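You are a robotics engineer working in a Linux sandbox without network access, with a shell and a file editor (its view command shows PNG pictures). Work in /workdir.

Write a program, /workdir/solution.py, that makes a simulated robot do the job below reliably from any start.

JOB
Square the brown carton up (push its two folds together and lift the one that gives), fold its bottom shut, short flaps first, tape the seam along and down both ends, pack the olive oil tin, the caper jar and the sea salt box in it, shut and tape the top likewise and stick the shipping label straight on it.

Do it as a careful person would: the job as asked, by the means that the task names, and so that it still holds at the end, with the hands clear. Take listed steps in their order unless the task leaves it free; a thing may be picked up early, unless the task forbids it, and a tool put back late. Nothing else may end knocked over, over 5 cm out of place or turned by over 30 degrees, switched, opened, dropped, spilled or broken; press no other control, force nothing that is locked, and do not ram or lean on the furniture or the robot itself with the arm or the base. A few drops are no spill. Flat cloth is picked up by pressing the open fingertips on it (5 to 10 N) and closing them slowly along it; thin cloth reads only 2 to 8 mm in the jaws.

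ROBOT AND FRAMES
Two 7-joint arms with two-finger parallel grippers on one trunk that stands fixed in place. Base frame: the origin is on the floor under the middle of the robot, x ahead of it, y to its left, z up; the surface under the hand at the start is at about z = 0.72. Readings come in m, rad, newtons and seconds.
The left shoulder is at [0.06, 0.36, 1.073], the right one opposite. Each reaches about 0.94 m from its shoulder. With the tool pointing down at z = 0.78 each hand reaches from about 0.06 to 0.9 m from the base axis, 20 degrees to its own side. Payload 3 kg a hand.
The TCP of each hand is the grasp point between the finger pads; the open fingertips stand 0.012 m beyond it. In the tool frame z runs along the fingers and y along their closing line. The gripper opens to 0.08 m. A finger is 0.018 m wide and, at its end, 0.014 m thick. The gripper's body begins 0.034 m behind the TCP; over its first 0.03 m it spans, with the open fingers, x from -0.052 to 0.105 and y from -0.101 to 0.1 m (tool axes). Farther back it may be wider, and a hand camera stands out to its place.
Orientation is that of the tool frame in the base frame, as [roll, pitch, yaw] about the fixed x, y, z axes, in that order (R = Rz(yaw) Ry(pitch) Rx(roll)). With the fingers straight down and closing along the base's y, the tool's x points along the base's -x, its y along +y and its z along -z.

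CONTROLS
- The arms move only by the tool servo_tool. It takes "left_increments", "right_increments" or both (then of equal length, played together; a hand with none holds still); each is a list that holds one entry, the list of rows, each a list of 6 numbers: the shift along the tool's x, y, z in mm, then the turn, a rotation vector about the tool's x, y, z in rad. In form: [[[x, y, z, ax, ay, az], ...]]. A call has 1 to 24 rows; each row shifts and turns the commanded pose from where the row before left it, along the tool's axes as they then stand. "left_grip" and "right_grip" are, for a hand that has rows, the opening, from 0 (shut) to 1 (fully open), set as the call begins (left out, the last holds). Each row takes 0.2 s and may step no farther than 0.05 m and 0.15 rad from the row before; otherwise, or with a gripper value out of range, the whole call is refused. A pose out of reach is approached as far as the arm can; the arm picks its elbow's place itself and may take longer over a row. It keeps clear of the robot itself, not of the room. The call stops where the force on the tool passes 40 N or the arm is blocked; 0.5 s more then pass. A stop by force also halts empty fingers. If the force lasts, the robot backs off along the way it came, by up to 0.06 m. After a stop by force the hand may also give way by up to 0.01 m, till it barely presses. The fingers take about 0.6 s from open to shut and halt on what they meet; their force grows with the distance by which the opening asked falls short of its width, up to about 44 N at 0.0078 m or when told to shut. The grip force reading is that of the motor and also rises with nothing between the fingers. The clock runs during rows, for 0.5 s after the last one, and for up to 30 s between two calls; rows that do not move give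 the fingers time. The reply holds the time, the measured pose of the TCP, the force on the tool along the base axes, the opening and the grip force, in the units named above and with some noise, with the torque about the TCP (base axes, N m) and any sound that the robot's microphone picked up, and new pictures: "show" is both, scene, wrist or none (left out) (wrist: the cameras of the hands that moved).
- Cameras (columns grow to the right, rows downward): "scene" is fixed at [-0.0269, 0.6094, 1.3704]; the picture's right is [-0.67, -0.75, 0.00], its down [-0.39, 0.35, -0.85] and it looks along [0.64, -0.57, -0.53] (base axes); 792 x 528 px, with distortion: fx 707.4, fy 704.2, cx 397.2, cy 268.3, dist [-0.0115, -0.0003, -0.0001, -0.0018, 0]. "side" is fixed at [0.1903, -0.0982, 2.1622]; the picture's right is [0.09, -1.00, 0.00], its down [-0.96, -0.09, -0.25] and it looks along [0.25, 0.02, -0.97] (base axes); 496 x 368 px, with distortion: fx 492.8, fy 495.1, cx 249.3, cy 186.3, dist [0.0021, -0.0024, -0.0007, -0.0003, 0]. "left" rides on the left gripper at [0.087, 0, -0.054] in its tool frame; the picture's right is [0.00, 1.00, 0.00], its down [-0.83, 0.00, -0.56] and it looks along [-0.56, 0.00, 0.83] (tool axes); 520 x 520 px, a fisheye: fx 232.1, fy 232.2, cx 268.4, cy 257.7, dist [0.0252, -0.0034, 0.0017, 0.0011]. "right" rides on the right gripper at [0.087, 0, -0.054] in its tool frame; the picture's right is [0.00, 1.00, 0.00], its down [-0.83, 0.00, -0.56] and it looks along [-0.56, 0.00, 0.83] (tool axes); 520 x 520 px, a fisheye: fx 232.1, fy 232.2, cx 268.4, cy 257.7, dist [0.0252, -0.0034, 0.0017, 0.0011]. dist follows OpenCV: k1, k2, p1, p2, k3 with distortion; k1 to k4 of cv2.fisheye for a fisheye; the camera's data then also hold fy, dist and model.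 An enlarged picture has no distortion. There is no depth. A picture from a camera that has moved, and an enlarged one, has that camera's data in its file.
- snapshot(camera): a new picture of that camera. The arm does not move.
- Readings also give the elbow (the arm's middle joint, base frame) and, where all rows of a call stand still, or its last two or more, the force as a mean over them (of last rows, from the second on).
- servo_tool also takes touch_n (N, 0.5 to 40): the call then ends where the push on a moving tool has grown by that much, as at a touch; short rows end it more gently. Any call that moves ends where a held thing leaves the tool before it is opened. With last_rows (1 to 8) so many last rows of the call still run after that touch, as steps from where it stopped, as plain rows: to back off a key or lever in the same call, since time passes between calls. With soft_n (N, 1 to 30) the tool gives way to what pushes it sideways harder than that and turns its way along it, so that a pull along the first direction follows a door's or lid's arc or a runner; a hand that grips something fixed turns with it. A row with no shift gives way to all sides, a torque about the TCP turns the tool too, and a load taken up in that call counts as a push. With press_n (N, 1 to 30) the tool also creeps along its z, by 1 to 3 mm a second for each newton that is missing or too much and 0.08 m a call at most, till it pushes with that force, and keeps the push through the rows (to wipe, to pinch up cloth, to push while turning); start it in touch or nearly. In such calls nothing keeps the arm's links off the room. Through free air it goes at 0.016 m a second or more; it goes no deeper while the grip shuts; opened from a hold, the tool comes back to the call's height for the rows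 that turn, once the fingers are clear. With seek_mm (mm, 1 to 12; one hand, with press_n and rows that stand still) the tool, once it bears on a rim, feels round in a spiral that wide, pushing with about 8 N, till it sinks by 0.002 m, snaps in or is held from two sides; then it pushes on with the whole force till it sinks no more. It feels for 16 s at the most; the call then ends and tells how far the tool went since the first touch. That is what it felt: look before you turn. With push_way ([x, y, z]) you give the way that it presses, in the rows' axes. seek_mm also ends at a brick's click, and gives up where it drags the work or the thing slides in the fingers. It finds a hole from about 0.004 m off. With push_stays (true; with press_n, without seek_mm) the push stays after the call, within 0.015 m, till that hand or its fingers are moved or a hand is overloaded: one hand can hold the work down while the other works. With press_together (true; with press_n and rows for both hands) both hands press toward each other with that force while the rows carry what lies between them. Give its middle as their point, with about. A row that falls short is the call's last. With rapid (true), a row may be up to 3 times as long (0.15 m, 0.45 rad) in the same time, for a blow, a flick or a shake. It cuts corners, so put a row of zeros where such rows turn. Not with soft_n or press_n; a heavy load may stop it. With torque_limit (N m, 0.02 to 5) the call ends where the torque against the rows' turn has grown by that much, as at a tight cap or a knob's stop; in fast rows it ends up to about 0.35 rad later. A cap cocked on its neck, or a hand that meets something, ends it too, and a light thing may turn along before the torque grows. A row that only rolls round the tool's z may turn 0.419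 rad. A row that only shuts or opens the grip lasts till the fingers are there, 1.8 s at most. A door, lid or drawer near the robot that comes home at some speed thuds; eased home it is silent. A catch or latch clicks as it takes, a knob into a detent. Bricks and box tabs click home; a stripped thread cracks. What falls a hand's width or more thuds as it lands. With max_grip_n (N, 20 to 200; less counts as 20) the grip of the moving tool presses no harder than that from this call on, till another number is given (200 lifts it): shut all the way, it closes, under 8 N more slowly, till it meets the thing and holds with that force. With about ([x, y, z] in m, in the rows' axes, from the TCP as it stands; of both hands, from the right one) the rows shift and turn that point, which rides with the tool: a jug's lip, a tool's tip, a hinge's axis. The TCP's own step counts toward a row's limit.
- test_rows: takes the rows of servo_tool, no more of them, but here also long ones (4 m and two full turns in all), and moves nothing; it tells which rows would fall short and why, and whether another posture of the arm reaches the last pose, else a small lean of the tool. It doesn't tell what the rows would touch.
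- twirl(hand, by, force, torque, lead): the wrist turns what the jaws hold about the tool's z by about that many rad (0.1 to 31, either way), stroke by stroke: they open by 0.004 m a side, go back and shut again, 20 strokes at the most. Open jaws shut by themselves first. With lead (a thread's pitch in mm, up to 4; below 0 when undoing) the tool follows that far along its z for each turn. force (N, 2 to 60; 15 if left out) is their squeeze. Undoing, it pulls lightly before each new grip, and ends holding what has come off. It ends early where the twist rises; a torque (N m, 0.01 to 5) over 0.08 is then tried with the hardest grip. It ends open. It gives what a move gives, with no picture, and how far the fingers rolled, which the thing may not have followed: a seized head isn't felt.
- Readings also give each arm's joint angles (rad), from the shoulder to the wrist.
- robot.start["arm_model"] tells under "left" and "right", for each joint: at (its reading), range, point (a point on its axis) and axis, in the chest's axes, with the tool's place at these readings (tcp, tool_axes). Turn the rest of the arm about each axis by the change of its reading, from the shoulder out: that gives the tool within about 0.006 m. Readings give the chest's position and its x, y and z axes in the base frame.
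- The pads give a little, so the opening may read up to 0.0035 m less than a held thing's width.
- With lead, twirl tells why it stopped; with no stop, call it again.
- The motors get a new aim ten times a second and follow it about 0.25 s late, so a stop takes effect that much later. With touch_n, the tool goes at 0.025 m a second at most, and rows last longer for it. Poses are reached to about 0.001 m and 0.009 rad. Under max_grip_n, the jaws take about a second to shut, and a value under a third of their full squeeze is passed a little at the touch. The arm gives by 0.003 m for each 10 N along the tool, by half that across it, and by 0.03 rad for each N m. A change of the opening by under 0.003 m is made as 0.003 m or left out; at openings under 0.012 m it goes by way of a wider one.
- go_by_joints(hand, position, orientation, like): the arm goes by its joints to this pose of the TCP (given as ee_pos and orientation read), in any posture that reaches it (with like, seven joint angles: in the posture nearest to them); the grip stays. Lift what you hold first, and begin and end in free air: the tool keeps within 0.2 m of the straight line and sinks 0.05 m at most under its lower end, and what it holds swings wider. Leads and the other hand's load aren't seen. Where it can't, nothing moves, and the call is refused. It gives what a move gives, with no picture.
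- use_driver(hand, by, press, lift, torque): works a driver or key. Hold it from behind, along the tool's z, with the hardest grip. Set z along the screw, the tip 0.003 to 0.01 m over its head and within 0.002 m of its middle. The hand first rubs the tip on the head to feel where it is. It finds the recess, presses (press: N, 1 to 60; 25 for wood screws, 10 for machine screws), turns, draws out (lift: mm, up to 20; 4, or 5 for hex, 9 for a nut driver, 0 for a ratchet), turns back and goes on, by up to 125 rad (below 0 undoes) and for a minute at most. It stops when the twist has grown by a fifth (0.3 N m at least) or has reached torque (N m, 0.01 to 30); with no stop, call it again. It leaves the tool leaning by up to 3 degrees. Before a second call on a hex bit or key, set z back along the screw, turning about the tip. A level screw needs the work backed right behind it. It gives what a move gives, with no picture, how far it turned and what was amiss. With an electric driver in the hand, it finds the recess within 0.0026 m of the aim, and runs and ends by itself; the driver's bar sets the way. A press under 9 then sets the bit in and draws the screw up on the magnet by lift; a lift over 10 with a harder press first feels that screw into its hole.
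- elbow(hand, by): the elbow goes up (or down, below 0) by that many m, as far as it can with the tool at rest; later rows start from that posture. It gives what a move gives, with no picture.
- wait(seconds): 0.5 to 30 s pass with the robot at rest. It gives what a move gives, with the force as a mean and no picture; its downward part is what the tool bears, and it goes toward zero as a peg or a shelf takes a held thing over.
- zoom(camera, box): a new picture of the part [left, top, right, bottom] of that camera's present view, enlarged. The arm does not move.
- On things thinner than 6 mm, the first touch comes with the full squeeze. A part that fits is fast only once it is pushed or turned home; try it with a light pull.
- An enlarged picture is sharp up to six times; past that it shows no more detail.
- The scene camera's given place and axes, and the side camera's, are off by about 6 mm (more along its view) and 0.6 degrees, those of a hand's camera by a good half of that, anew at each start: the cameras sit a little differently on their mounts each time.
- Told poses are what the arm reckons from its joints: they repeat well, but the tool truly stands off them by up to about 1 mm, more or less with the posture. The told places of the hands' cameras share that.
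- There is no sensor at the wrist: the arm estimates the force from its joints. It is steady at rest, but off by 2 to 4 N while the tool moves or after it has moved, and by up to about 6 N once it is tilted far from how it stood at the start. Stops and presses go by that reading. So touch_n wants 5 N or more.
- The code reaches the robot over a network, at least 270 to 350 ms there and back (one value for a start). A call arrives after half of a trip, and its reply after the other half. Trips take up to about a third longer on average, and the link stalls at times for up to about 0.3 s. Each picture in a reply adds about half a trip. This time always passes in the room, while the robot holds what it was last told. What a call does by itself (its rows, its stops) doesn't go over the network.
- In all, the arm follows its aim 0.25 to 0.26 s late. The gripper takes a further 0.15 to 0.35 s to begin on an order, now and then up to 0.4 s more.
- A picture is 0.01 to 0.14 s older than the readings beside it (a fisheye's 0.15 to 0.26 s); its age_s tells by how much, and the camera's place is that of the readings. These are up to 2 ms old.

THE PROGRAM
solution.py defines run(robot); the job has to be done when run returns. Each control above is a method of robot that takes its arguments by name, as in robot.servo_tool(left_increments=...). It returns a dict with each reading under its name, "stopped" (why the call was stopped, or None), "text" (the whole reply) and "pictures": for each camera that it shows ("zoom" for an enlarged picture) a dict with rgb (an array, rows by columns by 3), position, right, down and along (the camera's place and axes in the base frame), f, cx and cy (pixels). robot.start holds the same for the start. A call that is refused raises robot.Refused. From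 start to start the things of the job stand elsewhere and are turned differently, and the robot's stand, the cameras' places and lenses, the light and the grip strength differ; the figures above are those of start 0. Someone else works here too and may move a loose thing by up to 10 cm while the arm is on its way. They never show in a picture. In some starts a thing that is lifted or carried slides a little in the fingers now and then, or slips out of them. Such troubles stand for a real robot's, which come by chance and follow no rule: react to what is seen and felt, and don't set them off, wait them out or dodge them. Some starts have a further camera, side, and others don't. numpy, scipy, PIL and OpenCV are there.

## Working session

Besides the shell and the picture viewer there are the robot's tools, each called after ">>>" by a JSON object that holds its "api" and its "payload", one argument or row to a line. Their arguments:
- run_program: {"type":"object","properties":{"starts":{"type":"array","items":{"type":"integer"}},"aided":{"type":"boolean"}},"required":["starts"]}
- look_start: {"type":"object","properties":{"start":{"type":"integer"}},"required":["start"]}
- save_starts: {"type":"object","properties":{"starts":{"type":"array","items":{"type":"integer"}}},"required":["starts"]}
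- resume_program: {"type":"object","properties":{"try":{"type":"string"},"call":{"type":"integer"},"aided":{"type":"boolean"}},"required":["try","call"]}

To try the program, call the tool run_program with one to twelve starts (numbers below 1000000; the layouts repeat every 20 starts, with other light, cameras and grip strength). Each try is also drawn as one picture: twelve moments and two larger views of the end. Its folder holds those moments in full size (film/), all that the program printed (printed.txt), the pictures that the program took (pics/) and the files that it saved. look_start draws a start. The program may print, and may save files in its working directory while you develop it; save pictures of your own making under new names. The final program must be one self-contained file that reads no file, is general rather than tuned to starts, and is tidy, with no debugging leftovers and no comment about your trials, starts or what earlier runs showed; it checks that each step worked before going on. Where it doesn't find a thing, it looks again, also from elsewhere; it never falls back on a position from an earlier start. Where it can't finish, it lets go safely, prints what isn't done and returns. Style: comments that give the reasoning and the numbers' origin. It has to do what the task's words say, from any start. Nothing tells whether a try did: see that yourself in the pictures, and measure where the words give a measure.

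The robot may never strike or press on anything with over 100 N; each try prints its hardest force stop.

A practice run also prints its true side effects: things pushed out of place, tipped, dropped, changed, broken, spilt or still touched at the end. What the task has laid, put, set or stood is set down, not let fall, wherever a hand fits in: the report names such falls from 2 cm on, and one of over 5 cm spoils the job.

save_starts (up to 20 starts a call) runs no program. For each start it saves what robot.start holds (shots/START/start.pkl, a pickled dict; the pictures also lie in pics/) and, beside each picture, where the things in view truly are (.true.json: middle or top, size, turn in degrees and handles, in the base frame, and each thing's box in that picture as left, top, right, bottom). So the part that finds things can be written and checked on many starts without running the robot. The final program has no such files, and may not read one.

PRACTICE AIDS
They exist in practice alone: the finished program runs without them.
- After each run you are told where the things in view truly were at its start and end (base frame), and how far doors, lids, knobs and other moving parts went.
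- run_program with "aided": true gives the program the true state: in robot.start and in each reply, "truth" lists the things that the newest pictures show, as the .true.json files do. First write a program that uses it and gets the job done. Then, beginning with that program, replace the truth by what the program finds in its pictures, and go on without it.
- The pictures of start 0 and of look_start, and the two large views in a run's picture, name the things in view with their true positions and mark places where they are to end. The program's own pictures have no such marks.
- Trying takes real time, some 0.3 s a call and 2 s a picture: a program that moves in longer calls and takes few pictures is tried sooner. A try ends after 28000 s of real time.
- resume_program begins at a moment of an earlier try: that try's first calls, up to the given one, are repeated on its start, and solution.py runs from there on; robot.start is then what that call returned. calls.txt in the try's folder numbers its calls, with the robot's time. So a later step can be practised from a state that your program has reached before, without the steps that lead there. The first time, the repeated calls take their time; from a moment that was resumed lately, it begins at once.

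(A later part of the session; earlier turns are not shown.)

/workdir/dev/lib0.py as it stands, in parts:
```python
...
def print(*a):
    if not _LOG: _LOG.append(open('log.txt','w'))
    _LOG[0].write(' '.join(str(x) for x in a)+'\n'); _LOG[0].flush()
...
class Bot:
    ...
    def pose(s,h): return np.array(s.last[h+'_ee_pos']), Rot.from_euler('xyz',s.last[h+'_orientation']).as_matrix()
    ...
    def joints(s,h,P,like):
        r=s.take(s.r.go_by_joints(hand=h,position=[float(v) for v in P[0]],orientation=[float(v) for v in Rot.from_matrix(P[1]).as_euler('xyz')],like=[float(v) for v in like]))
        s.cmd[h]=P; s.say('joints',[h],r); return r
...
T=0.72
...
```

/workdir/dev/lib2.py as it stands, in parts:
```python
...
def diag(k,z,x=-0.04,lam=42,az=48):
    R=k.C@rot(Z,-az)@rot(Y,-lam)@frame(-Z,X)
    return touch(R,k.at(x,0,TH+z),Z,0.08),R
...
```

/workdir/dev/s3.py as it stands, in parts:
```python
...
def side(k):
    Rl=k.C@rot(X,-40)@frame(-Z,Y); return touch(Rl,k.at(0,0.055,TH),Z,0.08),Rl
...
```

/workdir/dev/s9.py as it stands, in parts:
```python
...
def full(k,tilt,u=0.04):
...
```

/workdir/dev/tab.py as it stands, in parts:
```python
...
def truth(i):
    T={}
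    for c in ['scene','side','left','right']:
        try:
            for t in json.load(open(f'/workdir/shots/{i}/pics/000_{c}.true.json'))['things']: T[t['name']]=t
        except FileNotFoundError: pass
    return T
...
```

View /tmp/a.jpg

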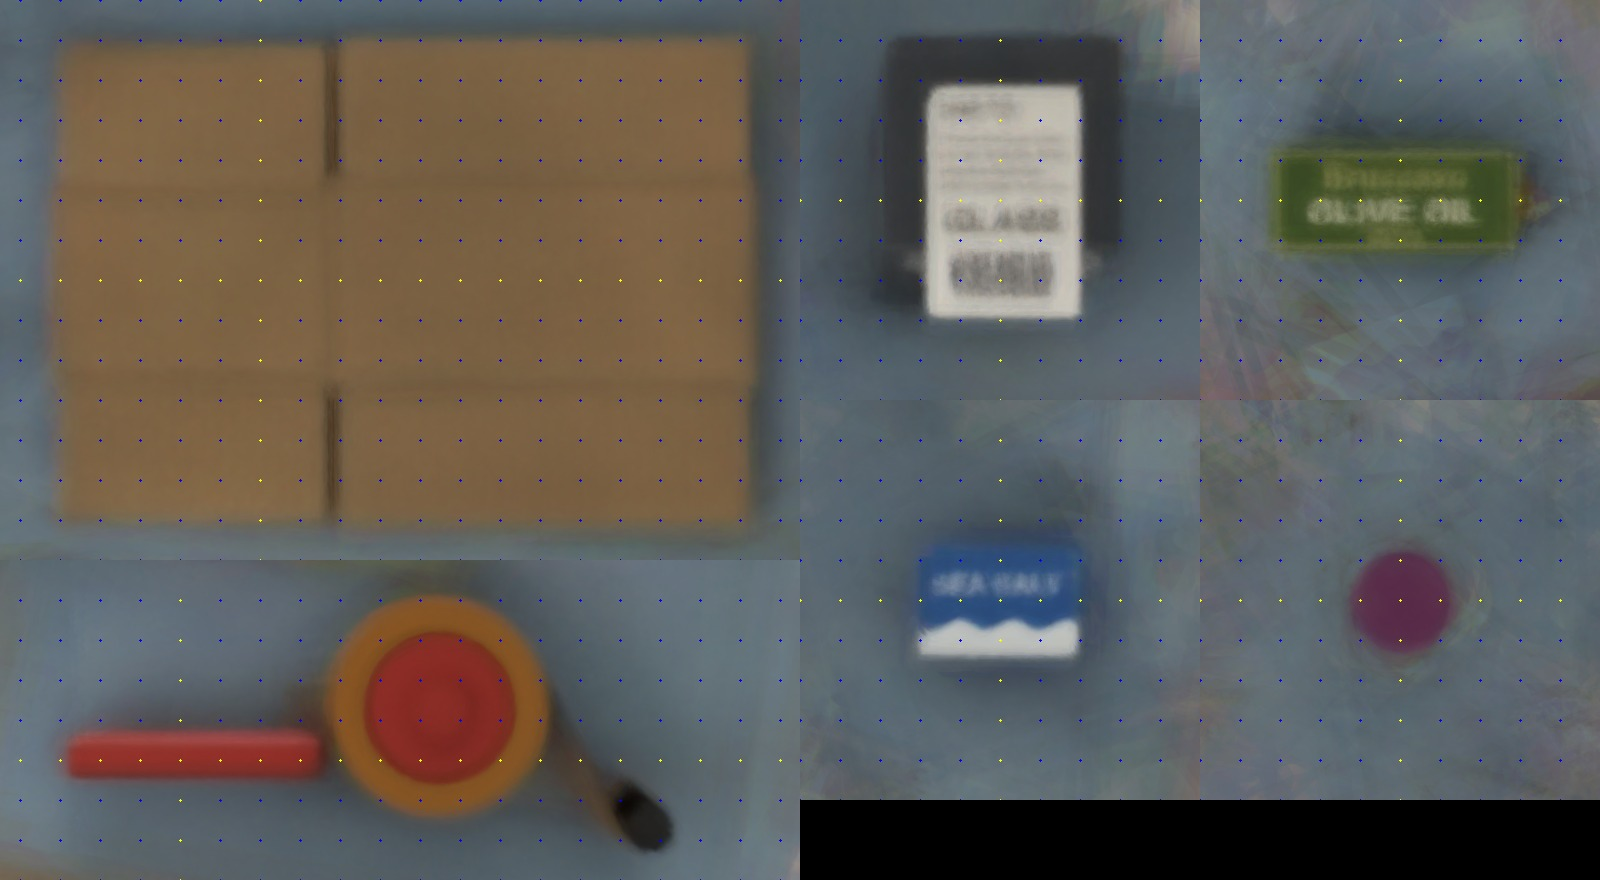

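```bash
cd /workdir/dev/src; cat > a_base.py <<'EOF'
"""Square a flat carton, tape its bottom, pack it, tape its top and label it.

Everything is found with the two hand cameras, by fitting models made of blocks
to the edges in their pictures. Lengths are in m and angles in degrees. A pose
is a pair (position of the TCP, rotation matrix of the tool) in the base frame.
"""
import itertools
import math

import cv2
import numpy as np
from scipy.spatial.transform import Rotation

LEFT, RIGHT = 'left', 'right'
HANDS = (LEFT, RIGHT)
SIDE = {LEFT: 1, RIGHT: -1}
X, Y, Z = np.eye(3)

# From the robot's description.
TABLE = 0.72
SHOULDER = {hand: np.array([0.06, 0.36 * SIDE[hand], 1.073]) for hand in HANDS}
TIP = 0.012                                 # fingertips beyond the TCP
OPEN = 0.08
LENS = np.array([0.087, 0.0, -0.054])       # hand camera, in tool axes
GAZE = np.array([-0.562, 0.0, 0.827])

# The carton, measured in rectified pictures: half its inside length and width,
# the height between the hinges of the long flaps, and the board.
HALF_L, HALF_W, HEIGHT = 0.105, 0.07, 0.101
FLAP, BOARD = 0.0705, 0.0037
SHORT_DROP = 0.004                          # the short flaps hinge that much lower
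FLAP_INSET = 0.003                          # a flap is narrower than its wall by this a side
END = HALF_L + BOARD                        # outside of an end wall
RIM_UPRIGHT = TABLE + BOARD / 2 + HEIGHT    # upper hinges when it stands on its shut bottom
RIM_UPENDED = TABLE + FLAP + HEIGHT         # and when it stands on its open flaps

# The goods: length, width and height as they lie, and their colour's name.
TIN, JAR, SALT = 'olive oil tin', 'caper jar', 'sea salt box'
GOODS = {TIN: (0.122, 0.054, 0.04), JAR: (0.052, 0.052, 0.065), SALT: (0.08, 0.054, 0.04)}
LABEL_L, LABEL_W, LABEL_Z = 0.114, 0.076, TABLE + 0.075


class Trouble(Exception):
    """A step did not work out; the message says what was seen or felt."""


# ---------------------------------------------------------------- geometry

def vec(*values):
    return np.array(values, float)


def unit(v):
    v = np.asarray(v, float)
    return v / np.linalg.norm(v, axis=-1, keepdims=True)


def rot(axis, degrees):
    return Rotation.from_rotvec(unit(axis) * math.radians(degrees)).as_matrix()


def frame(z, x):
    """The rotation with this z axis whose x axis lies nearest to x."""
    z = unit(z)
    x = unit(np.asarray(x, float) - z * np.dot(x, z))
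    return np.column_stack([x, np.cross(z, x), z])


def down(yaw):
    """Fingers straight down; at yaw 0 the camera is on the robot's side."""
    return rot(Z, yaw) @ frame(-Z, -X)


def moved(pose, by):
    return pose[0] + by, pose[1]


def raised(pose, by):
    return moved(pose, Z * by)


def backed(pose, by):
    """The pose drawn back along the fingers."""
    return moved(pose, -pose[1][:, 2] * by)


def wrap(angle, middle=0.0, period=360.0):
    return (angle - middle + period / 2) % period - period / 2 + middle


class Place:
    """A level frame: an origin and a turn about the vertical."""

    def __init__(self, x, y, yaw, z=TABLE):
        self.origin, self.yaw, self.axes = vec(x, y, z), float(yaw), rot(Z, yaw)
        self.x, self.y = self.axes[:, 0], self.axes[:, 1]

    def at(self, x, y, z=0.0):
        return self.origin + self.axes @ vec(x, y, z)

    def local(self, points):
        return (np.asarray(points) - self.origin) @ self.axes

    def spread(self, points):
        return self.origin + np.asarray(points) @ self.axes.T

    def level(self, z):
        return Place(*self.origin[:2], self.yaw, z)

    def shifted(self, x, y, turn=0.0):
        return Place(*self.at(x, y)[:2], self.yaw + turn, self.origin[2])

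    @property
    def numbers(self):
        return vec(*self.origin[:2], self.yaw)

    def apart(self, other):
        return float(np.linalg.norm((self.origin - other.origin)[:2]))


# ---------------------------------------------------------------- models
# A model is an array of blocks; a block is a corner and its three edges.

def cuboid(middle, size, axes=np.eye(3)):
    edges = (axes * size).T
    return np.array([[np.asarray(middle) - edges.sum(0) / 2, *edges]])


def disc(middle, radius, thickness, axes=np.eye(3)):
    """Eight bars across one another make a sixteen-sided disc."""
    size = (2 * radius * 0.994, 2 * radius * math.tan(math.pi / 16), thickness)
    return np.vstack([cuboid(middle, size, axes @ rot(Z, 22.5 * k)) for k in range(8)])


def placed(blocks, axes, origin):
    blocks = blocks @ axes.T
    blocks[:, 0] += origin
    return blocks


def carton_blocks(skew, upper, lower):
    """The carton about its middle, x along its length and z along its walls.

    skew shears the +y wall toward +x. upper and lower hold the inward bends of
    the flaps on the walls at +x, +y, -x and -y.
    """
    shear = vec(math.sin(math.radians(skew)), math.cos(math.radians(skew)), 0) * HALF_W
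    corners = [X * HALF_L - shear, X * HALF_L + shear, -X * HALF_L + shear, -X * HALF_L - shear]
    blocks = []
    for k, corner in enumerate(corners):
        span = corners[(k + 1) % 4] - corner
        along = unit(span)
        out = vec(along[1], -along[0], 0)
        half = HEIGHT / 2 - (0 if k % 2 else SHORT_DROP)
        blocks.append([corner - Z * half, span, out * BOARD, Z * 2 * half])
        for up, bend in ((Z, math.radians(upper[k])), (-Z, math.radians(lower[k]))):
            face = out * math.cos(bend) + up * math.sin(bend)
            reach = up * math.cos(bend) - out * math.sin(bend)
            hinge = corner + along * FLAP_INSET + up * half + (out - face) * BOARD / 2
            blocks.append([hinge, span - along * 2 * FLAP_INSET, face * BOARD, reach * FLAP])
    return np.array(blocks)


def lying_carton(p):
    """p: x, y, yaw and the rise of the short walls (2 degrees when flat).

    x, y is the middle of the long wall that lies on the table; yaw points along
    the walls, from the bottom flaps to the top flaps. The fold that gives is on
    the right.
    """
    rise = math.radians(p[3])
    axes = np.column_stack([-Y, Z, -X])
    middle = vec(0, -HALF_W * math.cos(rise), BOARD + HALF_W * math.sin(rise))
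    blocks = placed(carton_blocks(90 - p[3], (0,) * 4, (0,) * 4), axes, middle)
    return placed(blocks, rot(Z, p[2]), vec(p[0], p[1], TABLE))


def standing_carton(rim, lower):
    """The model for p: x, y, yaw, skew and the four upper flaps' bends."""
    def model(p):
        return placed(carton_blocks(p[3], p[4:8], (lower,) * 4), rot(Z, p[2]), vec(p[0], p[1], rim - HEIGHT / 2))
    return model


def carton_on_end(p):
    """p: x, y, yaw of the carton that lies on an end wall, open toward -x, and its flaps' bends."""
    return placed(carton_blocks(0, p[3:7], (90,) * 4), rot(Z, p[2]) @ rot(Y, -90), vec(p[0], p[1], TABLE + END))


# The gun in its own frame: origin in the middle of the handle, x toward the
# nose, z up as it lies on the table. Measured in rectified pictures.
GUN_Z = TABLE + 0.029
GUN_ROLL = vec(0.1215, 0.0255, 0)
GUN_ROLLER, ROLLER_R = vec(0.225, -0.032, 0), 0.012
GUN_RED = np.vstack([cuboid((0, 0, 0), (0.127, 0.02, 0.028)), disc(GUN_ROLL + Z * 0.024, 0.0375, 0.004)])


def gun_model(p):
    return placed(GUN_RED, rot(Z, p[2]), vec(p[0], p[1], GUN_Z))


def label_model(z):
    """The model for p: x, y and the yaw of the label's length."""
    return lambda p: cuboid((p[0], p[1], z), (LABEL_L, LABEL_W, 0.0004), rot(Z, p[2]))


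def good_model(name, size, floor=TABLE):
    """The model for p: x, y, yaw. Of the jar only the lid has a colour of its own."""
    if name == JAR:
        return lambda p: disc((p[0], p[1], floor + size[2] - 0.006), 0.025, 0.012)
    return lambda p: cuboid((p[0], p[1], floor + size[2] / 2), size, rot(Z, p[2]))

EOF
cat > c_vision.py <<'EOF'

# ---------------------------------------------------------------- pictures

# Colours as hue, its tolerance, and least and greatest saturation in the plane
# (log red/green, log blue/green), with white at the origin. Light and shade
# leave these alone, and the table's blue tells each camera's colour cast.
TABLE_CHROMA = (-0.18, 0.13)
TINTS = {'table': (144, 28, 0.13, 0.38), 'card': (-59, 16, 0.29, 0.66), 'red': (-5, 16, 0.6, 9),
         TIN: (-108, 20, 0.3, 9), JAR: (39, 20, 0.4, 9), SALT: (140, 18, 0.45, 9)}


def ramp(value, middle, width):
    return np.clip(0.5 + (value - middle) / width, 0, 1)


class Eye:
    """What is learned about a hand camera: its colour cast and how it sits on its mount."""

    def __init__(self, rgb):
        seen = rgb[60:300, 100:420].reshape(-1, 3) + 3.0
        chroma = np.log(seen[:, ::2] / seen[:, 1:2])
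        middle = vec(*TABLE_CHROMA)
        for radius in (0.2, 0.12, 0.08, 0.08):      # climb to the table's cluster
            near = np.linalg.norm(chroma - middle, axis=1) < radius
            if not near.any():
                raise Trouble('the table is not in view')
            middle = np.median(chroma[near], axis=0)
        self.cast = (middle - TABLE_CHROMA).astype(np.float32)
        self.table_level = float(np.median(seen[near, 1]))
        self.mount = np.zeros(6)                    # shift and turn, in the camera's axes


class View:
    """A fisheye picture with its place in the room."""

    def __init__(self, picture, eye):
        self.picture, self.eye, self.tints = picture, eye, {}
        self.rgb = cv2.GaussianBlur(picture['rgb'].astype(np.float32), (0, 0), 0.6)
        smooth = cv2.GaussianBlur(self.rgb, (0, 0), 0.7) + 3
        a, b = np.moveaxis(np.log(smooth[..., ::2] / smooth[..., 1:2]) - eye.cast, -1, 0)
        self.hue, self.saturation = np.degrees(np.arctan2(b, a)), np.hypot(a, b)
        self.level = smooth[..., 1] / eye.table_level
        self.settle()

    def settle(self):
        told = np.array([self.picture[key] for key in ('right', 'down', 'along')]).T
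        self.position = self.picture['position'] + told @ self.eye.mount[:3]
        self.axes = told @ Rotation.from_rotvec(self.eye.mount[3:]).as_matrix()

    def tint(self, name):
        """From 0 to 1 for each pixel: how well it has this colour, or one of these."""
        if name not in self.tints:
            if isinstance(name, tuple):
                match = np.max([self.tint(one) for one in name], axis=0)
            elif name == 'white':
                match = ramp(-self.saturation, -0.13, 0.06) * ramp(self.level, 1.1, 0.2)
            else:
                hue, spread, least, most = TINTS[name]
                match = (ramp(-abs(wrap(self.hue - hue)), -spread, 8)
                         * ramp(self.saturation, least, 0.06) * ramp(-self.saturation, -most, 0.1))
            self.tints[name] = match.astype(np.float32)
        return self.tints[name]

    def project(self, points):
        """Pixels of these points, and whether each lies in the free part of the picture."""
        c = self.picture
        x, y, z = np.moveaxis((points - self.position) @ self.axes, -1, 0)
        across = np.hypot(x, y) + 1e-12
        angle = np.arctan2(across, z)
        scale = angle * np.polyval([*c['dist'][::-1], 1], angle ** 2) / across
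        u, v = c['f'] * x * scale + c['cx'], c['fy'] * y * scale + c['cy']
        # The image circle ends at 62 degrees; the hand's own fingers begin 15 degrees under the middle.
        return np.stack([u, v], -1).astype(np.float32), (angle < 1.05) & (y * scale < 0.26)

    def sample(self, image, points):
        """The image's values at an array of points, rows by columns by 3."""
        pixels, free = self.project(points)
        return cv2.remap(image, pixels[..., 0], pixels[..., 1], cv2.INTER_LINEAR), free


def first_hit(blocks, origin, rays):
    """How far each ray runs till it meets a block."""
    inverse = np.linalg.inv(blocks[:, 1:])
    start = np.einsum('bi,bij->bj', origin - blocks[:, 0], inverse)
    way = np.einsum('ri,bij->rbj', rays, inverse)
    way[abs(way) < 1e-9] = 1e-9
    a, b = -start / way, (1 - start) / way
    enter, leave = np.minimum(a, b).max(-1), np.maximum(a, b).min(-1)
    return np.where((enter < leave) & (enter > 0), enter, np.inf).min(1)


class Outline:
    """Points on those edges of a model that a view sees against something behind."""

    def __init__(self, blocks, view, spacing=0.006):
        eye = np.einsum('bi,bij->bj', view.position - blocks[:, 0], np.linalg.inv(blocks[:, 1:]))
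        facing = np.stack([eye < 0, eye > 1], -1)
        index, local, way = [], [], []
        for b, k, s, t in itertools.product(range(len(blocks)), range(3), (0, 1), (0, 1)):
            i, j = (k + 1) % 3, (k + 2) % 3
            count = int(np.linalg.norm(blocks[b, k + 1]) / spacing)
            if count and facing[b, i, s] != facing[b, j, t]:
                spots = np.zeros((count, 3))
                spots[:, i], spots[:, j], spots[:, k] = s, t, (np.arange(count) + 0.5) / count
                index += [b] * count
                local += [*spots]
                way += [blocks[b, k + 1]] * count
        self.index, self.local = np.array(index), np.array(local)
        points = self.points(blocks)
        sight = points - view.position
        distance = np.linalg.norm(sight, axis=1)
        out = unit(np.cross(way, sight))
        middles = blocks[:, 0] + blocks[:, 1:].sum(1) / 2
        out *= np.sign(((points - middles[self.index]) * out).sum(1))[:, None]
        pixel = distance / view.picture['f']
        behind = first_hit(blocks, view.position, unit(sight + out * pixel[:, None] * 1.5)) - distance
        keep = (behind > 0.006) & view.project(points)[1]
        self.index, self.local, self.out = self.index[keep], self.local[keep], out[keep]
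        self.pixel, self.bare = pixel[keep], np.isinf(behind[keep])

    def points(self, blocks):
        own = blocks[self.index]
        return own[:, 0] + np.einsum('ni,nij->nj', self.local, own[:, 1:])

    def search(self, blocks, view, tint, reach):
        """For each point, how many pixels farther out the picture has its edge, and how clearly."""
        steps = np.arange(-reach - 3, reach + 3.1, 0.5)
        line = self.points(blocks)[:, None] + (self.out * self.pixel[:, None])[:, None] * steps[:, None]
        colour, own = view.sample(view.rgb, line)[0], view.sample(view.tint(tint), line)[0]
        slope = np.linalg.norm(colour[:, 2:] - colour[:, :-2], axis=-1)
        before, at, after = slope[:, 4:-6], slope[:, 5:-5], slope[:, 6:-4]
        contrast = at / (colour[:, 6:-6].mean(-1) + 25)
        # The thing's colour has to lie inside the edge and, on the bare outline, not outside it.
        clear = np.clip(contrast / 0.12, 0, 1) ** 2 * own[:, 1:-11] * (1 - 0.8 * self.bare[:, None] * own[:, 11:-1])
        clear *= (at >= before) & (at > after)
        best = np.argmax(clear * np.sqrt(contrast) * np.exp(-(steps[6:-6] / reach) ** 2), axis=1)
        pick = np.arange(len(best)), best
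        bend = np.minimum(before[pick] - 2 * at[pick] + after[pick], -1e-6)
        return steps[6:-6][best] + np.clip((before[pick] - after[pick]) / bend / 4, -0.25, 0.25), clear[pick]


def fit(model, guess, spread, views, tint, calibrate=False, reaches=(12, 8, 5, 3, 2, 2)):
    """Pull the model's edges onto those in the pictures; returns its numbers and the share that agree.

    spread is how far each number may be from the guess. With calibrate, the
    mounts of the cameras are fitted too (told to be off by about 3 mm and 0.35 degrees).
    """
    eyes = list(dict.fromkeys(view.eye for view in views)) if calibrate else []
    count = len(guess)
    prior = np.concatenate([guess, np.zeros(6 * len(eyes))])
    scale = np.concatenate([spread, np.tile([0.003] * 3 + [0.005] * 3, len(eyes))])
    numbers = np.concatenate([guess, *(eye.mount for eye in eyes)]).astype(float)
    agree = 0.0
    for reach in reaches:
        blocks = model(numbers[:count])
        nudged = [model(numbers[:count] + step * 1e-3) for step in np.diag(spread)]
        slopes, misses, weights = [], [], []
        for view in views:
            outline = Outline(blocks, view)
            if not len(outline.index):
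                continue
            miss, weight = outline.search(blocks, view, tint, reach)
            points, out = outline.points(blocks), outline.out / outline.pixel[:, None]
            slope = np.zeros((len(points), len(numbers)))
            slope[:, :count] = np.stack([((outline.points(b) - points) * out).sum(1) * 1e3 for b in nudged], 1)
            if calibrate:
                k = count + 6 * eyes.index(view.eye)
                lever = np.cross(points - view.position, out)
                slope[:, k:k + 6] = -np.hstack([out @ view.axes, lever @ view.axes]) * scale[k:k + 6]
            slopes, misses, weights = slopes + [slope], misses + [miss], weights + [weight]
        if not slopes:
            return numbers[:count], 0.0
        slope, miss, weight = np.vstack(slopes), np.concatenate(misses), np.concatenate(weights)
        step = np.zeros(len(numbers))
        for tolerance in (reach, reach / 2, reach / 3, reach / 3):
            # Neighbouring points err together, so each counts for a quarter.
            robust = weight / (1 + ((miss - slope @ step) / tolerance) ** 2) ** 2 / 4
            step = np.linalg.solve(slope.T @ (slope * robust[:, None]) + np.eye(len(step)),
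                                   slope.T @ (miss * robust) + (prior - numbers) / scale)
        numbers += step * scale
        agree = float(np.mean((abs(miss - slope @ step) < 1.3) & (weight > 0.2)))
        for k, eye in enumerate(eyes):
            eye.mount = numbers[count + 6 * k:count + 6 * k + 6].copy()
        for view in views:
            view.settle()
    return numbers[:count], agree


# The room from above, in squares of 2 mm: all that the arms can reach on the table.
GRID = 0.002
PLAN_X, PLAN_Y = np.arange(0.1, 1.15, GRID), np.arange(-0.85, 0.55, GRID)


def from_above(view, tint, z):
    """Where on the level z the view shows that colour, rows along x and columns along y."""
    points = np.stack([*np.meshgrid(PLAN_X, PLAN_Y, indexing='ij'), np.full((len(PLAN_X), len(PLAN_Y)), z)], -1)
    match, free = view.sample(view.tint(tint), points)
    return ((match > 0.5) & free).astype(np.uint8)


def patches(view, tint, z, close=0.008, least=0.0004):
    """The patches of a colour on the level z, each as its outline's points."""
    size = int(close / GRID) | 1
    mask = cv2.morphologyEx(from_above(view, tint, z), cv2.MORPH_CLOSE, np.ones((size, size)))
    mask = cv2.morphologyEx(mask, cv2.MORPH_OPEN, np.ones((3, 3)))
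    outlines = cv2.findContours(mask, cv2.RETR_EXTERNAL, cv2.CHAIN_APPROX_NONE)[0]
    return [np.column_stack([PLAN_X[o[:, 0, 1]], PLAN_Y[o[:, 0, 0]]]).astype(np.float32)
            for o in outlines if cv2.contourArea(o) * GRID ** 2 > least]


def rectangle(points):
    """x, y, the yaw of the longer side, length and width of the least rectangle round the points."""
    (x, y), (a, b), yaw = cv2.minAreaRect(points * 1000)
    return x / 1000, y / 1000, wrap(yaw if a > b else yaw + 90, period=180), max(a, b) / 1000, min(a, b) / 1000


def best_fit(tries, views, tint, spread, least):
    """Of several (model, guess) pairs the fit that agrees best, as (numbers, model), or None."""
    results = [(*fit(model, guess, spread, views, tint), model) for model, guess in tries]
    numbers, agree, model = max(results, key=lambda result: result[1], default=(None, 0, None))
    return (numbers, model) if agree > least else None


def find_table(views):
    """The x of the table's front edge and the y of its left and right edges."""
    blue = np.max([from_above(view, 'table', TABLE) for view in views], axis=0)
    blue = cv2.morphologyEx(blue, cv2.MORPH_OPEN, np.ones((3, 3)))
    count, labels, stats, _ = cv2.connectedComponentsWithStats(blue)
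    if count < 2:
        raise Trouble('the table is not in view')
    blue = labels == 1 + np.argmax(stats[1:, cv2.CC_STAT_AREA])
    columns = blue[:, blue.any(0)]
    front = float(np.percentile(PLAN_X[columns.argmax(0)], 25))
    rows = blue[(PLAN_X > front + 0.02) & (PLAN_X < front + 0.4)]
    rows = rows[rows.any(1)]
    return (front, float(np.percentile(PLAN_Y[::-1][rows[:, ::-1].argmax(1)], 75)),
            float(np.percentile(PLAN_Y[rows.argmax(1)], 25)))


def find_flat_carton(views, on_table):
    tries = []
    for view in views:
        for patch in patches(view, 'card', TABLE + 0.008, least=0.03):
            x, y, yaw, length, width = rectangle(patch)
            if on_table(x, y):
                middle = Place(x, y, wrap(yaw + 90, period=180)).shifted(0, HALF_W)
                tries.append((lying_carton, vec(*middle.numbers, 2)))
    found = best_fit(tries, views, 'card', (0.02, 0.02, 5, 0.1), 0.6)
    return found and Place(*found[0][:3])


def find_gun(views, on_table):
    """The gun shows two red patches: the round hub and the long handle."""
    tries = []
    for view in views:
        shapes = [rectangle(patch) for patch in patches(view, 'red', GUN_Z + 0.02)]
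        for hub, handle in itertools.permutations([s for s in shapes if on_table(*s[:2])], 2):
            way = vec(*hub[:2]) - handle[:2]
            if hub[4] > 0.06 and handle[3] > 0.09 and abs(np.linalg.norm(way) - np.linalg.norm(GUN_ROLL)) < 0.025:
                yaw = math.degrees(math.atan2(way[1], way[0]) - math.atan2(GUN_ROLL[1], GUN_ROLL[0]))
                tries.append((gun_model, Place(*hub[:2], yaw).shifted(*-GUN_ROLL[:2]).numbers))
    found = best_fit(tries, views, 'red', (0.01, 0.01, 5), 0.5)
    return found and Place(*found[0], GUN_Z)


def find_label(views, where, z=LABEL_Z):
    tries = []
    for view in views:
        for patch in patches(view, 'white', z, close=0.012, least=0.004):
            x, y, yaw, length, width = rectangle(patch)
            if where(x, y) and abs(length - LABEL_L) < 0.02 and abs(width - LABEL_W) < 0.02:
                tries.append((label_model(z), vec(x, y, yaw)))
    found = best_fit(tries, views, 'white', (0.01, 0.01, 5), 0.5)
    return found and Place(*found[0], z)


def find_good(name, views, on_table):
    size = GOODS[name]
    tint = (SALT, 'white') if name == SALT else name
    tries = []
    for view in views:
        for patch in patches(view, name, TABLE + size[2] - 0.004, close=0.016, least=0.001):
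            x, y, yaw, length, width = rectangle(patch)
            if on_table(x, y):
                # The salt box's blue leaves out a white band along one side.
                sides = (-0.008, 0.008) if name == SALT else (0,)
                tries += [(good_model(name, size), Place(x, y, yaw).shifted(0, side).numbers) for side in sides]
    found = best_fit(tries, views, tint, (0.01, 0.01, 10), 0.5)
    return found and Place(*found[0])


def find_leaflet(views, left, right):
    """The middle of the foot of the leaflet that leans at the back of the table, and its width."""
    white = np.max([from_above(view, 'white', TABLE) for view in views], axis=0)
    white[:, (PLAN_Y > left - 0.02) | (PLAN_Y < right - 0.02)] = 0
    white = cv2.morphologyEx(white, cv2.MORPH_CLOSE, np.ones((3, 3)))
    # Only the leaflet is white over 0.16 m across; the label is narrower.
    white = cv2.morphologyEx(white, cv2.MORPH_OPEN, np.ones((1, int(0.16 / GRID))))
    columns = white.any(0)
    if columns.sum() * GRID < 0.2:
        return None
    y, x = PLAN_Y[columns], PLAN_X[white[:, columns].argmax(0)]
    foot = x < np.percentile(x, 30) + 0.03
    return float(np.percentile(x[foot], 5)), float(y[foot].max()), float(y[foot].min())

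EOF
cat > ../v1.py <<'EOF'
import glob,json,time,sys
exec(open('/workdir/dev/src/a_base.py').read()+open('/workdir/dev/src/c_vision.py').read())
np.set_printoptions(precision=1,suppress=True,linewidth=200)
def load(name):
    p=json.load(open(name+'.json')); p['rgb']=cv2.imread(name+'.png')[...,::-1].copy(); return p
def rundir(i): return glob.glob(f'/workdir/runs/04[01]_start{i}')[0]
def survey(i):
    d=rundir(i); P={(v,h):load(f'{d}/{v}_{h}') for v in ('v0','v1') for h in HANDS}
    eye={h:Eye(P['v0',h]['rgb']) for h in HANDS}; return {k:View(p,eye[k[1]]) for k,p in P.items()},eye,json.load(open(d+'/truth.json'))
if __name__=='__main__':
  for i in list(range(20))+[30]:
    t0=time.time(); V,eye,T=survey(i); v0=[V['v0',h] for h in HANDS]
    f,l,r=find_table(v0); on=lambda x,y:x>f and r<y<l
    def err(p,n,dy=0,per=360,key='centre',dx=0):
        if p is None: return '   None    '
        if n not in T: return ' notruth '
        c=T[n][key]; c=c[0] if key=='handles' else c
        e=Place(c[0],c[1],T[n]['yaw']+dy).local(p.origin)*1000
        return '%4.0f%4.0f%5.1f'%(e[0]-dx,e[1],wrap(p.yaw-T[n]['yaw']-dy,period=per))
    c=find_flat_carton(v0,on); s=f'{i:2d} {f:.3f} {l:.3f} {r:.3f} C'+err(c,'brown carton',90)
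    if c:
        p,a=fit(lying_carton,vec(*c.numbers,2),(0.02,0.02,5,0.1),list(V.values()),'card',True); s+=' cal'+err(Place(*p[:3]),'brown carton',90)+' %.2f'%a
    s+=' G'+err(find_gun(v0,on),'red tape gun',key='handles',dx=7)+' L'+err(find_label(v0,on),'shipping label',90,180)
    for n in GOODS: s+=' '+n[-3:]+err(find_good(n,v0[:1],on),n,0,180 if n!=JAR else 1e-3)
    lf=find_leaflet(v0,l,r)
    print(s,lf and '%.2f %.2f %.2f'%lf,'%.1fs'%(time.time()-t0))
EOF
cd ..; python3 v1.py
```

```text
 0 0.350 0.284 -0.484 C  -2  -2 -0.1 cal  -0  -1  0.1 0.96 G   1   1 -0.4 L  -0  -2 -0.1 tin  -3   3  3.0 jar   2   1 -0.0 box  -2   0  0.3 0.77 0.18 -0.47 0.9s
 1 0.344 0.188 -0.578 C  -7  -3 -0.2 cal  -1  -2  0.2 0.93 G  -1  -2  0.3 L  -4  -3 -0.6 tin   3  -2 -1.1 jar  -4   2  0.0 box   0  -2  1.3 0.32 0.17 -0.57 0.9s
 2 0.390 0.288 -0.488 C -11  -1 -0.3 cal  -5  -1 -0.2 0.95 G  -4   0 -0.0 L  -6  -2  0.2 tin  -9  -5  3.3 jar  -3  -5 -0.0 box   4   5 -0.6 0.31 0.12 -0.13 0.8s
 3 0.344 0.136 -0.626 C   None     G   2  -1 -0.6 L -10  -4 -0.1 tin -11  -4 -0.7 jar   4   5 -0.0 box  -7  -7  9.2 0.30 0.12 -0.16 0.7s
 4 0.294 0.290 -0.476 C  -2   1 -0.1 cal  -1   1 -0.1 0.90 G  -2   1  0.1 L  -3  -0 -0.0 tin  -4  -1  1.3 jar  -1   2 -0.0 box   0   5 -1.4 0.29 0.02 -0.24 0.8s
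 5 0.344 0.190 -0.580 C   4  -0  0.2 cal  -1  -2  0.1 0.95 G   0  -0  0.4 L  -2  -2 -0.1 tin  -6  -1  1.2 jar  -1  -3 -0.0 box   2  -2  0.7 0.23 0.10 -0.60 0.8s
 6 0.350 0.290 -0.474 C  -3   3  0.6 cal  -1   2  0.6 0.92 G   2   2  0.5 L  -4   2  0.6 tin  -3   0  4.7 jar   2   3  0.0 box   4  -1 -0.0 0.31 0.27 -0.48 0.8s
 7 0.302 0.142 -0.624 C  -4  -0  0.8 cal  -2   1  0.5 0.91 G  -1   4  0.6 L  -3   0  0.3 tin  -4   1 -3.1 jar  -1  -4 -0.0 box   0  -3 -0.2 0.70 0.07 -0.59 0.8s
 8 0.244 0.182 -0.600 C  -2  -8  0.2 cal  -1  -0  0.1 0.96 G  -1   1 -0.4 L  -2  -2 -0.0 tin  -3 -12  0.2 jar  -1  -1 -0.0 box  -3  -0  0.1 0.63 0.12 -0.59 0.8s
 9 0.300 0.088 -0.674 C   1  -1  0.0 cal   2   0 -0.1 0.95 G   2   1  0.1 L   2  -1 -0.3 tin  -3   4 -0.8 jar  -1  -4 -0.0 box  -1  -3  0.4 0.23 -0.04 -0.67 0.8s
10 0.244 0.294 -0.486 C  -4  -7  0.3 cal  -2  -2 -0.0 0.86 G  -1  -1  0.9 L  -2  -3 -0.4 tin  -1  -3  7.3 jar  -2  -1  0.0 box   1   2 -0.3 0.56 0.10 -0.49 0.8s
11 0.296 0.132 -0.642 C  -1  -3 -0.5 cal  -1  -2 -0.4 0.94 G   0  -1 -0.1 L  -0  -3  0.2 tin  -6  -3 -1.1 jar   4  -0  0.0 box   2   1 -1.2 0.70 0.07 -0.62 0.7s
12 0.250 0.236 -0.528 C  -2  -3  0.4 cal   0  -2  0.4 0.92 G   2  -2  0.8 L  -2  -1 -0.1 tin  -5  -8 -0.5 jar   4   1 -0.0 box  -2   6  1.2 0.25 0.14 -0.55 0.8s
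13 0.340 0.242 -0.530 C  -9   1  0.6 cal  -4   1  0.6 0.91 G  -2   2  0.3 L  -5   1  0.4 tin  -3   8 -2.1 jar   5  -1  0.0 box  -2  -3  0.1 0.32 0.08 -0.55 0.8s
14 0.250 0.194 -0.578 C   2  -2  0.7 cal   4   0  0.3 0.96 G   5   0  0.0 L   3  -1  0.1 tin  -1   3  0.8 jar  -5  -3 -0.0 box   1  -3  0.4 0.25 -0.04 -0.60 0.7s
15 0.404 0.190 -0.580 C   3   1 -0.2 cal   3   0 -0.3 0.95 G   4  -0 -0.6 L   2  -1 -0.2 tin  -5   6  3.1 jar  -0   1 -0.0 box   1   1 -4.2 0.31 0.10 -0.15 0.7s
16 0.300 0.086 -0.676 C  -1  -4  0.6 cal   1  -3  0.5 0.93 G   2  -2  0.9 L   0  -2 -0.0 tin  -1  -1 -7.8 jar   1  -1  0.0 box  -3   0 -0.7 0.23 -0.03 -0.68 0.8s
17 0.302 0.130 -0.648 C   6  -8 -0.0 cal   6  -4  0.0 0.93 G   2  -6  0.1 L   1  -8 -0.5 tin  -1   5 -0.1 jar   1  -6 -0.0 box   6   5 -0.0 0.23 -0.04 -0.67 0.7s
18 0.248 0.192 -0.586 C  -0  -6  0.2 cal   2  -3  0.1 0.95 G   2  -3  0.5 L   0  -3  0.0 tin  -7   3  0.7 jar  -3  -4  0.0 box   1   4 -0.1 0.61 0.08 -0.58 0.8s
19 0.398 0.190 -0.576 C  -0   1 -0.9 cal   0  -1 -0.4 0.94 G  -0   1 -0.1 L  -1  -1  0.2 tin  -0   1  2.0 jar   2  -0 -0.0 box   1   1  0.2 0.32 0.17 -0.15 0.8s
30 0.248 0.284 -0.480 C   0  -5  0.3 cal  -2  -4  0.1 0.88 G  -1  -3  1.4 L  -3  -4 -0.3 tin   None     jar  -5  -5  0.0 box  -1   4  0.8 0.56 0.10 -0.50 0.8s
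```

```bash
cd /workdir/dev; cat > v2.py <<'EOF'
from v1 import *
def classes(v):
    o=np.zeros_like(v.rgb)
    for n,c in {'table':(60,90,130),'card':(160,110,50),'red':(255,0,0),TIN:(0,200,0),JAR:(255,0,255),SALT:(0,80,255),'white':(255,255,255)}.items(): o+=v.tint(n)[...,None]*c
    return np.clip(o,0,255).astype(np.uint8)
if __name__=='__main__':
    rows=[]
    for i,h in ((3,RIGHT),(2,LEFT),(30,LEFT),(9,RIGHT)):
        V,eye,T=survey(i); v=V['v0',h]; rows.append(np.vstack([v.picture['rgb'][:360],classes(v)[:360]])); print(eye[h].cast*100,eye[h].table_level)
    cv2.imwrite('/tmp/a.jpg',cv2.resize(np.hstack(rows)[...,::-1],None,fx=.8,fy=.8,interpolation=cv2.INTER_AREA),[1,90])
EOF
python3 v2.py
```

```text
[ 5.6 -5.2] 101.0
[ 5.6 -6.5] 134.0
[ 6. -3.] 109.0
[ 5.2 -6.9] 99.0
```

View /tmp/a.jpg

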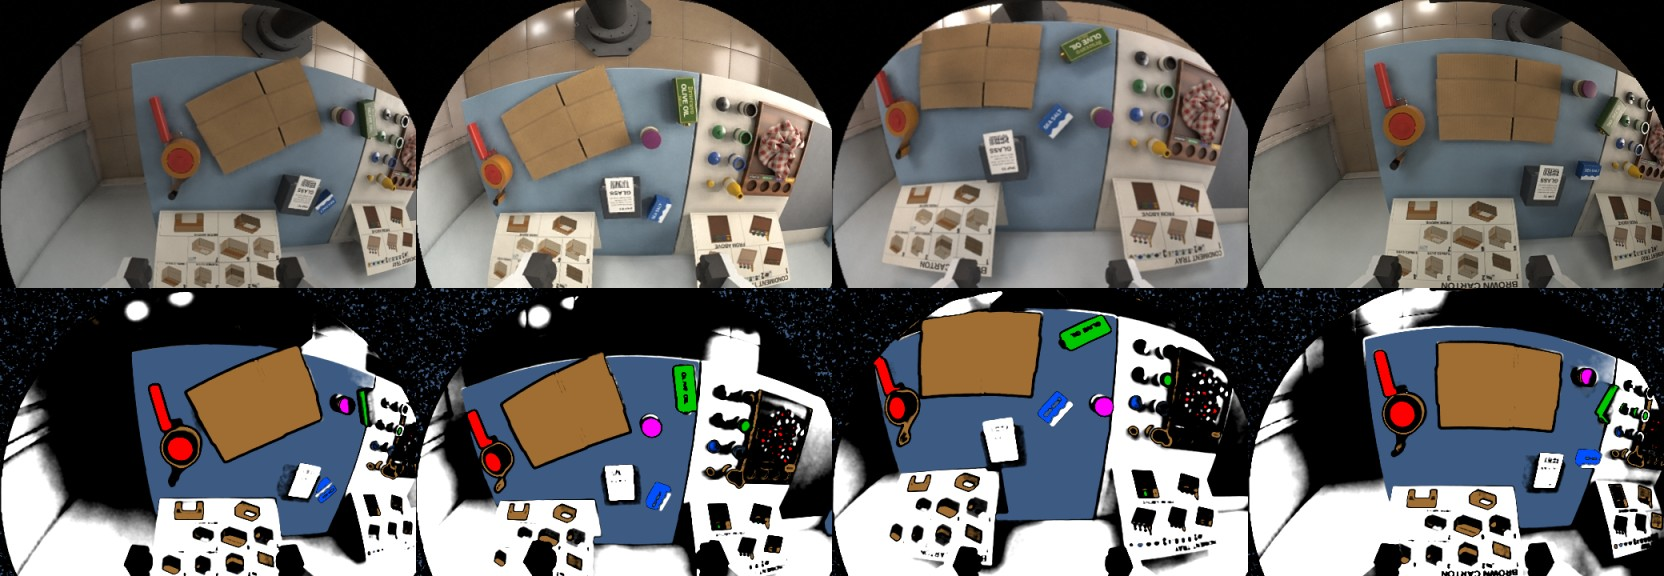

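```bash
cd /workdir/dev; cat s7.py; cat e30.py | head -30; cat e31.py; cat ../runs/042_start5/log.txt | cut -c1-170 | head -30
```

```text
from s3 import *
import os; FLIP=int(os.environ.get("FLIP",180))
def gp(k,x,z,lean,tilt,u=0.035):
    Gw=k.C@rot(Y,-lean)@G0; P=k.at(x,0,z+TH); o=P-Gw@ROLLER
    return o+Gw@A(u,0,0.004),Gw@rot(Y,-tilt)@down(FLIP),o,Gw
def guncaps(o,Gw):
    at=lambda *v:o+Gw@A(*v)
    return dict(handle=(at(-.055,0,0),at(.06,0,0),.018),roll=(at(.119,.025,0),at(.121,.025,0),.058),nose=(at(.17,-.01,0),at(.225,-.032,0),.03))
def mind(Aa,Bb): return min((segd(*a[:2],*b[:2])-a[2]-b[2],i+'/'+j) for i,a in Aa.items() for j,b in Bb.items())
PATH=[(E+r+.012,-.035,-25),(E,r,-25),(.05,r,-15),(-.03,r,10),(-E,r,35),(-E-r,0,52),(-E-r,-.065,52)]
def track(h,poses):
    """best-margin continuous family by dynamic programming"""
    prev=None; hist=[]
    for p,R in poses:
        q,El,m=sols(h,p,R,60); ok=El[:,2]>1.12; q,El,m=q[ok],El[ok],m[ok]
        if not len(q): return None,-1
        sc=np.minimum(m,0.3)+0.1*(El[:,2]-1.4)
        if prev is not None:
            d=np.abs(q[:,None]-prev[0][None]).max(2); v=np.where(d<0.9,prev[1][None]-0.01*d,-9); j=v.argmax(1); sc=np.minimum(sc,v.max(1))+1e-3*sc
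        else: j=None
        prev=(q,sc); hist.append((q,j,m))
    i=prev[1].argmax()
    if prev[1][i]<-1: return None,-2
    out=[];mm=9
    for q,j,m in hist[::-1]:
        out.append(q[i]); mm=min(mm,m[i])
        if j is not None: i=j[i]
    return out[::-1],mm
def right_only(k,tilt):
    Ps=[gp(k,*w,tilt) for w in PATH]; qs,m=track('right',[P[:2] for P in Ps])
    if qs is None: return m/10,-0.99
    S=SH['right']; g=9
    for q,P in zip(qs,Ps):
        Rc=caps('right',q); Gc=guncaps(*P[2:]); own=dict(S=(S,S+Z*.001,.12),upper=Rc['upper'],base=Rc['base'])
        g=min(g,mind(own,{**Gc,'cam':Rc['cam'],'hand':Rc['hand']})[0],selfgap('right',q)[0],mind({x:Rc[x] for x in('fore','strut','elbow')},Gc)[0])
    return m,g
if __name__=='__main__':
  import sys
  tilt=int(sys.argv[1]); ys=(-120,-105,-90,-75,-60,-45,-30,-15,0,15,30,45)
  for top in (0.892,0.821):
    print('tilt',tilt,'top',top,''.join(f'{y:8d}' for y in ys))
    for c in ((.44,-.1),(.44,-.2),(.44,-.3),(.49,-.1),(.49,-.2),(.49,-.3),(.54,-.1),(.54,-.2),(.54,-.3)):
        s=f'{c}    '
        for yaw in ys:
            m,g_=right_only(Box(c,yaw,top),tilt); s+=f' {m*100:3.0f}/{g_*1000:<3.0f}' if m>0 else '     -  '
        print(s)
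def main(b):
    k=Box((0.49,-0.198),24,0.892); C=k.C; E=0.1087; r=0.012
    g=lambda x,z,lean:gunpose(k.at(x,0,z+TH),lean,C)
    b.cmd['left']=up(b.cmd['left'],-0.005)
    Rl=C@rot(Y,-25)@frame(-Z,-X); P=lambda z:(touch(Rl,k.at(-0.085,0,TH+z),Z,0.05),Rl)
    b.move(right=[g(E+0.04,0.02,-25),g(E+r+0.012,-0.045,-25)],step=0.02,hold=2,tag='near')
    b.move(right=g(E+r-0.009,-0.045,-25),step=0.003,hold=2,tag='on')
    for z in (-0.03,-0.015,0): b.move(right=g(E+r-0.009,z,-25),step=0.004,hold=2,tag='up')
    b.move(right=[g(E+(r-0.008)*np.cos(a),(r-0.004)*np.sin(a),-25+15*np.sin(a)) for a in np.linspace(0,np.pi/2,6)],step=0.005,hold=2,tag='corner')
    b.move(right=g(0.05,r-0.004,0),step=0.005,hold=2,tag='top')
    b.move(left=P(0.06),step=0.01)
    Rs=C@rot(X,-40)@frame(-Z,Y); H=lambda z:(touch(Rs,k.at(0,0.055,TH+z),Z,0.08),Rs)
    go(b,'left',shift(P(0.08),C[:,1]*0.15),shift(H(0.06),C[:,1]*0.06),H(0.015),gl=0.08); b.move(left=H(-0.008),step=0.003,hold=2,tag='side')
    b.move(right=[g(-0.04,r-0.004,15),g(-E+0.01,r-0.004,30)],step=0.008,hold=2,tag='edge')
    b.move(right=[g(-E-r*0.5,r-0.005,40),g(-E-r-0.004,0.002,55),g(-E-r-0.004,-0.006,55)],step=0.004,hold=2,tag='round')
    b.move(right=g(-E-r+0.005,-0.008,55),step=0.003,hold=2,tag='in')
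    for z in (-0.025,-0.05,-0.072):
        b.move(right=g(-E-r+0.005,z,55),step=0.004,hold=2,tag='leg')
    print(b.q('right'))
    for th in (50,46,42,38):
        b.move(right=g(-E-r+0.005,-0.072,th),turn=0.03,hold=2,tag=f'cut{th}')
    b.move(right=g(-E-0.05,-0.072,45),step=0.004,hold=2,tag='off'); b.state('off')
    b.move(right=[g(-E-0.05,0.05,30),shift(g(-E,0.08,0),-C[:,1]*0.25)])
    b.move(left=H(0.05),step=0.02); look_end(b,k,-1,'a0'); b.move(left=shift(b.cmd['left'],C@A(0.05,0.12,0.1))); look_end(b,k,1,'a1')
def main(b):
    tr={}
    for i,(l,r) in enumerate([((0.55,0.10,1.2),(0.55,-0.40,1.2)),((0.62,0.02,1.08),(0.62,-0.36,1.08))]):
        x=b.move(left=(A(*l),DOWN),right=(A(*r),DOWN),hold=2,show='wrist')
        for h in ('left','right'): save(x['pictures'][h],f'v{i}_{h}')
        tr.update(b.truth)
    json.dump(tr,open('truth.json','w'))
   [loc] C(474,-265,841) yaw-3.0 tilt90 kw=92.8 ftf=1.0 lbf=78.2 lw=87.2 rbf=89.1 rw=87.2 
[ 0.481  -0.1935  0.892 ] -3.0
#8 pinch l p(484,-121,945) e(-0,0,0) a0.2 F(2.1,-2.1,0.5) o3.2
#9 moved l p(434,-144,945) e(-0,1,-1) a0.2 F(1.9,-1.5,-0.6) o3.2
   [loc] C(523,-254,841) yaw40.0 tilt90 kw=92.8 lbf=78.1 lw=87.2 rbf=89.1 rw=87.2 
[ 0.4795 -0.197   0.892 ] 40.0
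#17 hold l p(460,-174,898) e(-0,0,0) a0.2 F(0.3,1.0,2.0) o80.0
#20 B38 r p(504,-225,961) e(1,0,3) a0.2 F(0.7,0.0,11.4) o60.2
   [] C(522,-253,841) yaw40.0 tilt90 ktf=2.2 kw=92.8 fbf=36.0 ftf=-0.6 lbf=95.9 lw=87.2 rbf=95.5 rw=87.2 
#25 A38 l p(455,-168,960) e(-1,1,2) a0.1 F(2.3,1.0,6.2) o59.8
   [] C(523,-255,841) yaw40.0 tilt90 kbf=36.4 kw=92.7 fbf=38.0 ftf=1.1 lbf=88.3 lw=87.3 rbf=88.3 rw=87.3 
#27 shut l p(466,-181,907) e(-1,1,1) a0.3 F(2.2,-2.6,7.0) o60.2
#27 shut r p(493,-212,908) e(1,0,2) a0.2 F(0.4,-1.1,8.5) o60.2
   [loc] C(522,-255,841) yaw40.0 tilt90 kbf=46.0 ktf=0.6 kw=92.8 fbf=46.3 ftf=1.2 lbf=88.7 lw=87.2 rbf=88.8 rw=87.2 
[ 0.4785 -0.198   0.892 ] 40.0
#34 gun r p(511,-500,751) e(2,0,0) a0.2 F(0.3,-1.1,2.0) o22.1
#37 work r p(616,-500,1112) e(0,0,0) a0.0 F(0.8,-1.6,-2.5) o22.1
    37 ['right hand out of reach, approached as far as the arm can: row 20 (row 20: the arm is stretched; short by 0.005 m and 0.07 rad)']
   [abort] C(522,-255,841) yaw40.0 tilt90 kbf=46.0 ktf=0.6 kw=92.8 fbf=46.3 lbf=88.7 lw=87.2 rbf=88.8 rw=87.2 
{'right': array([-0.552,  1.203,  0.215,  0.407,  0.92 ,  2.693,  1.03 ])}
ABORT
```

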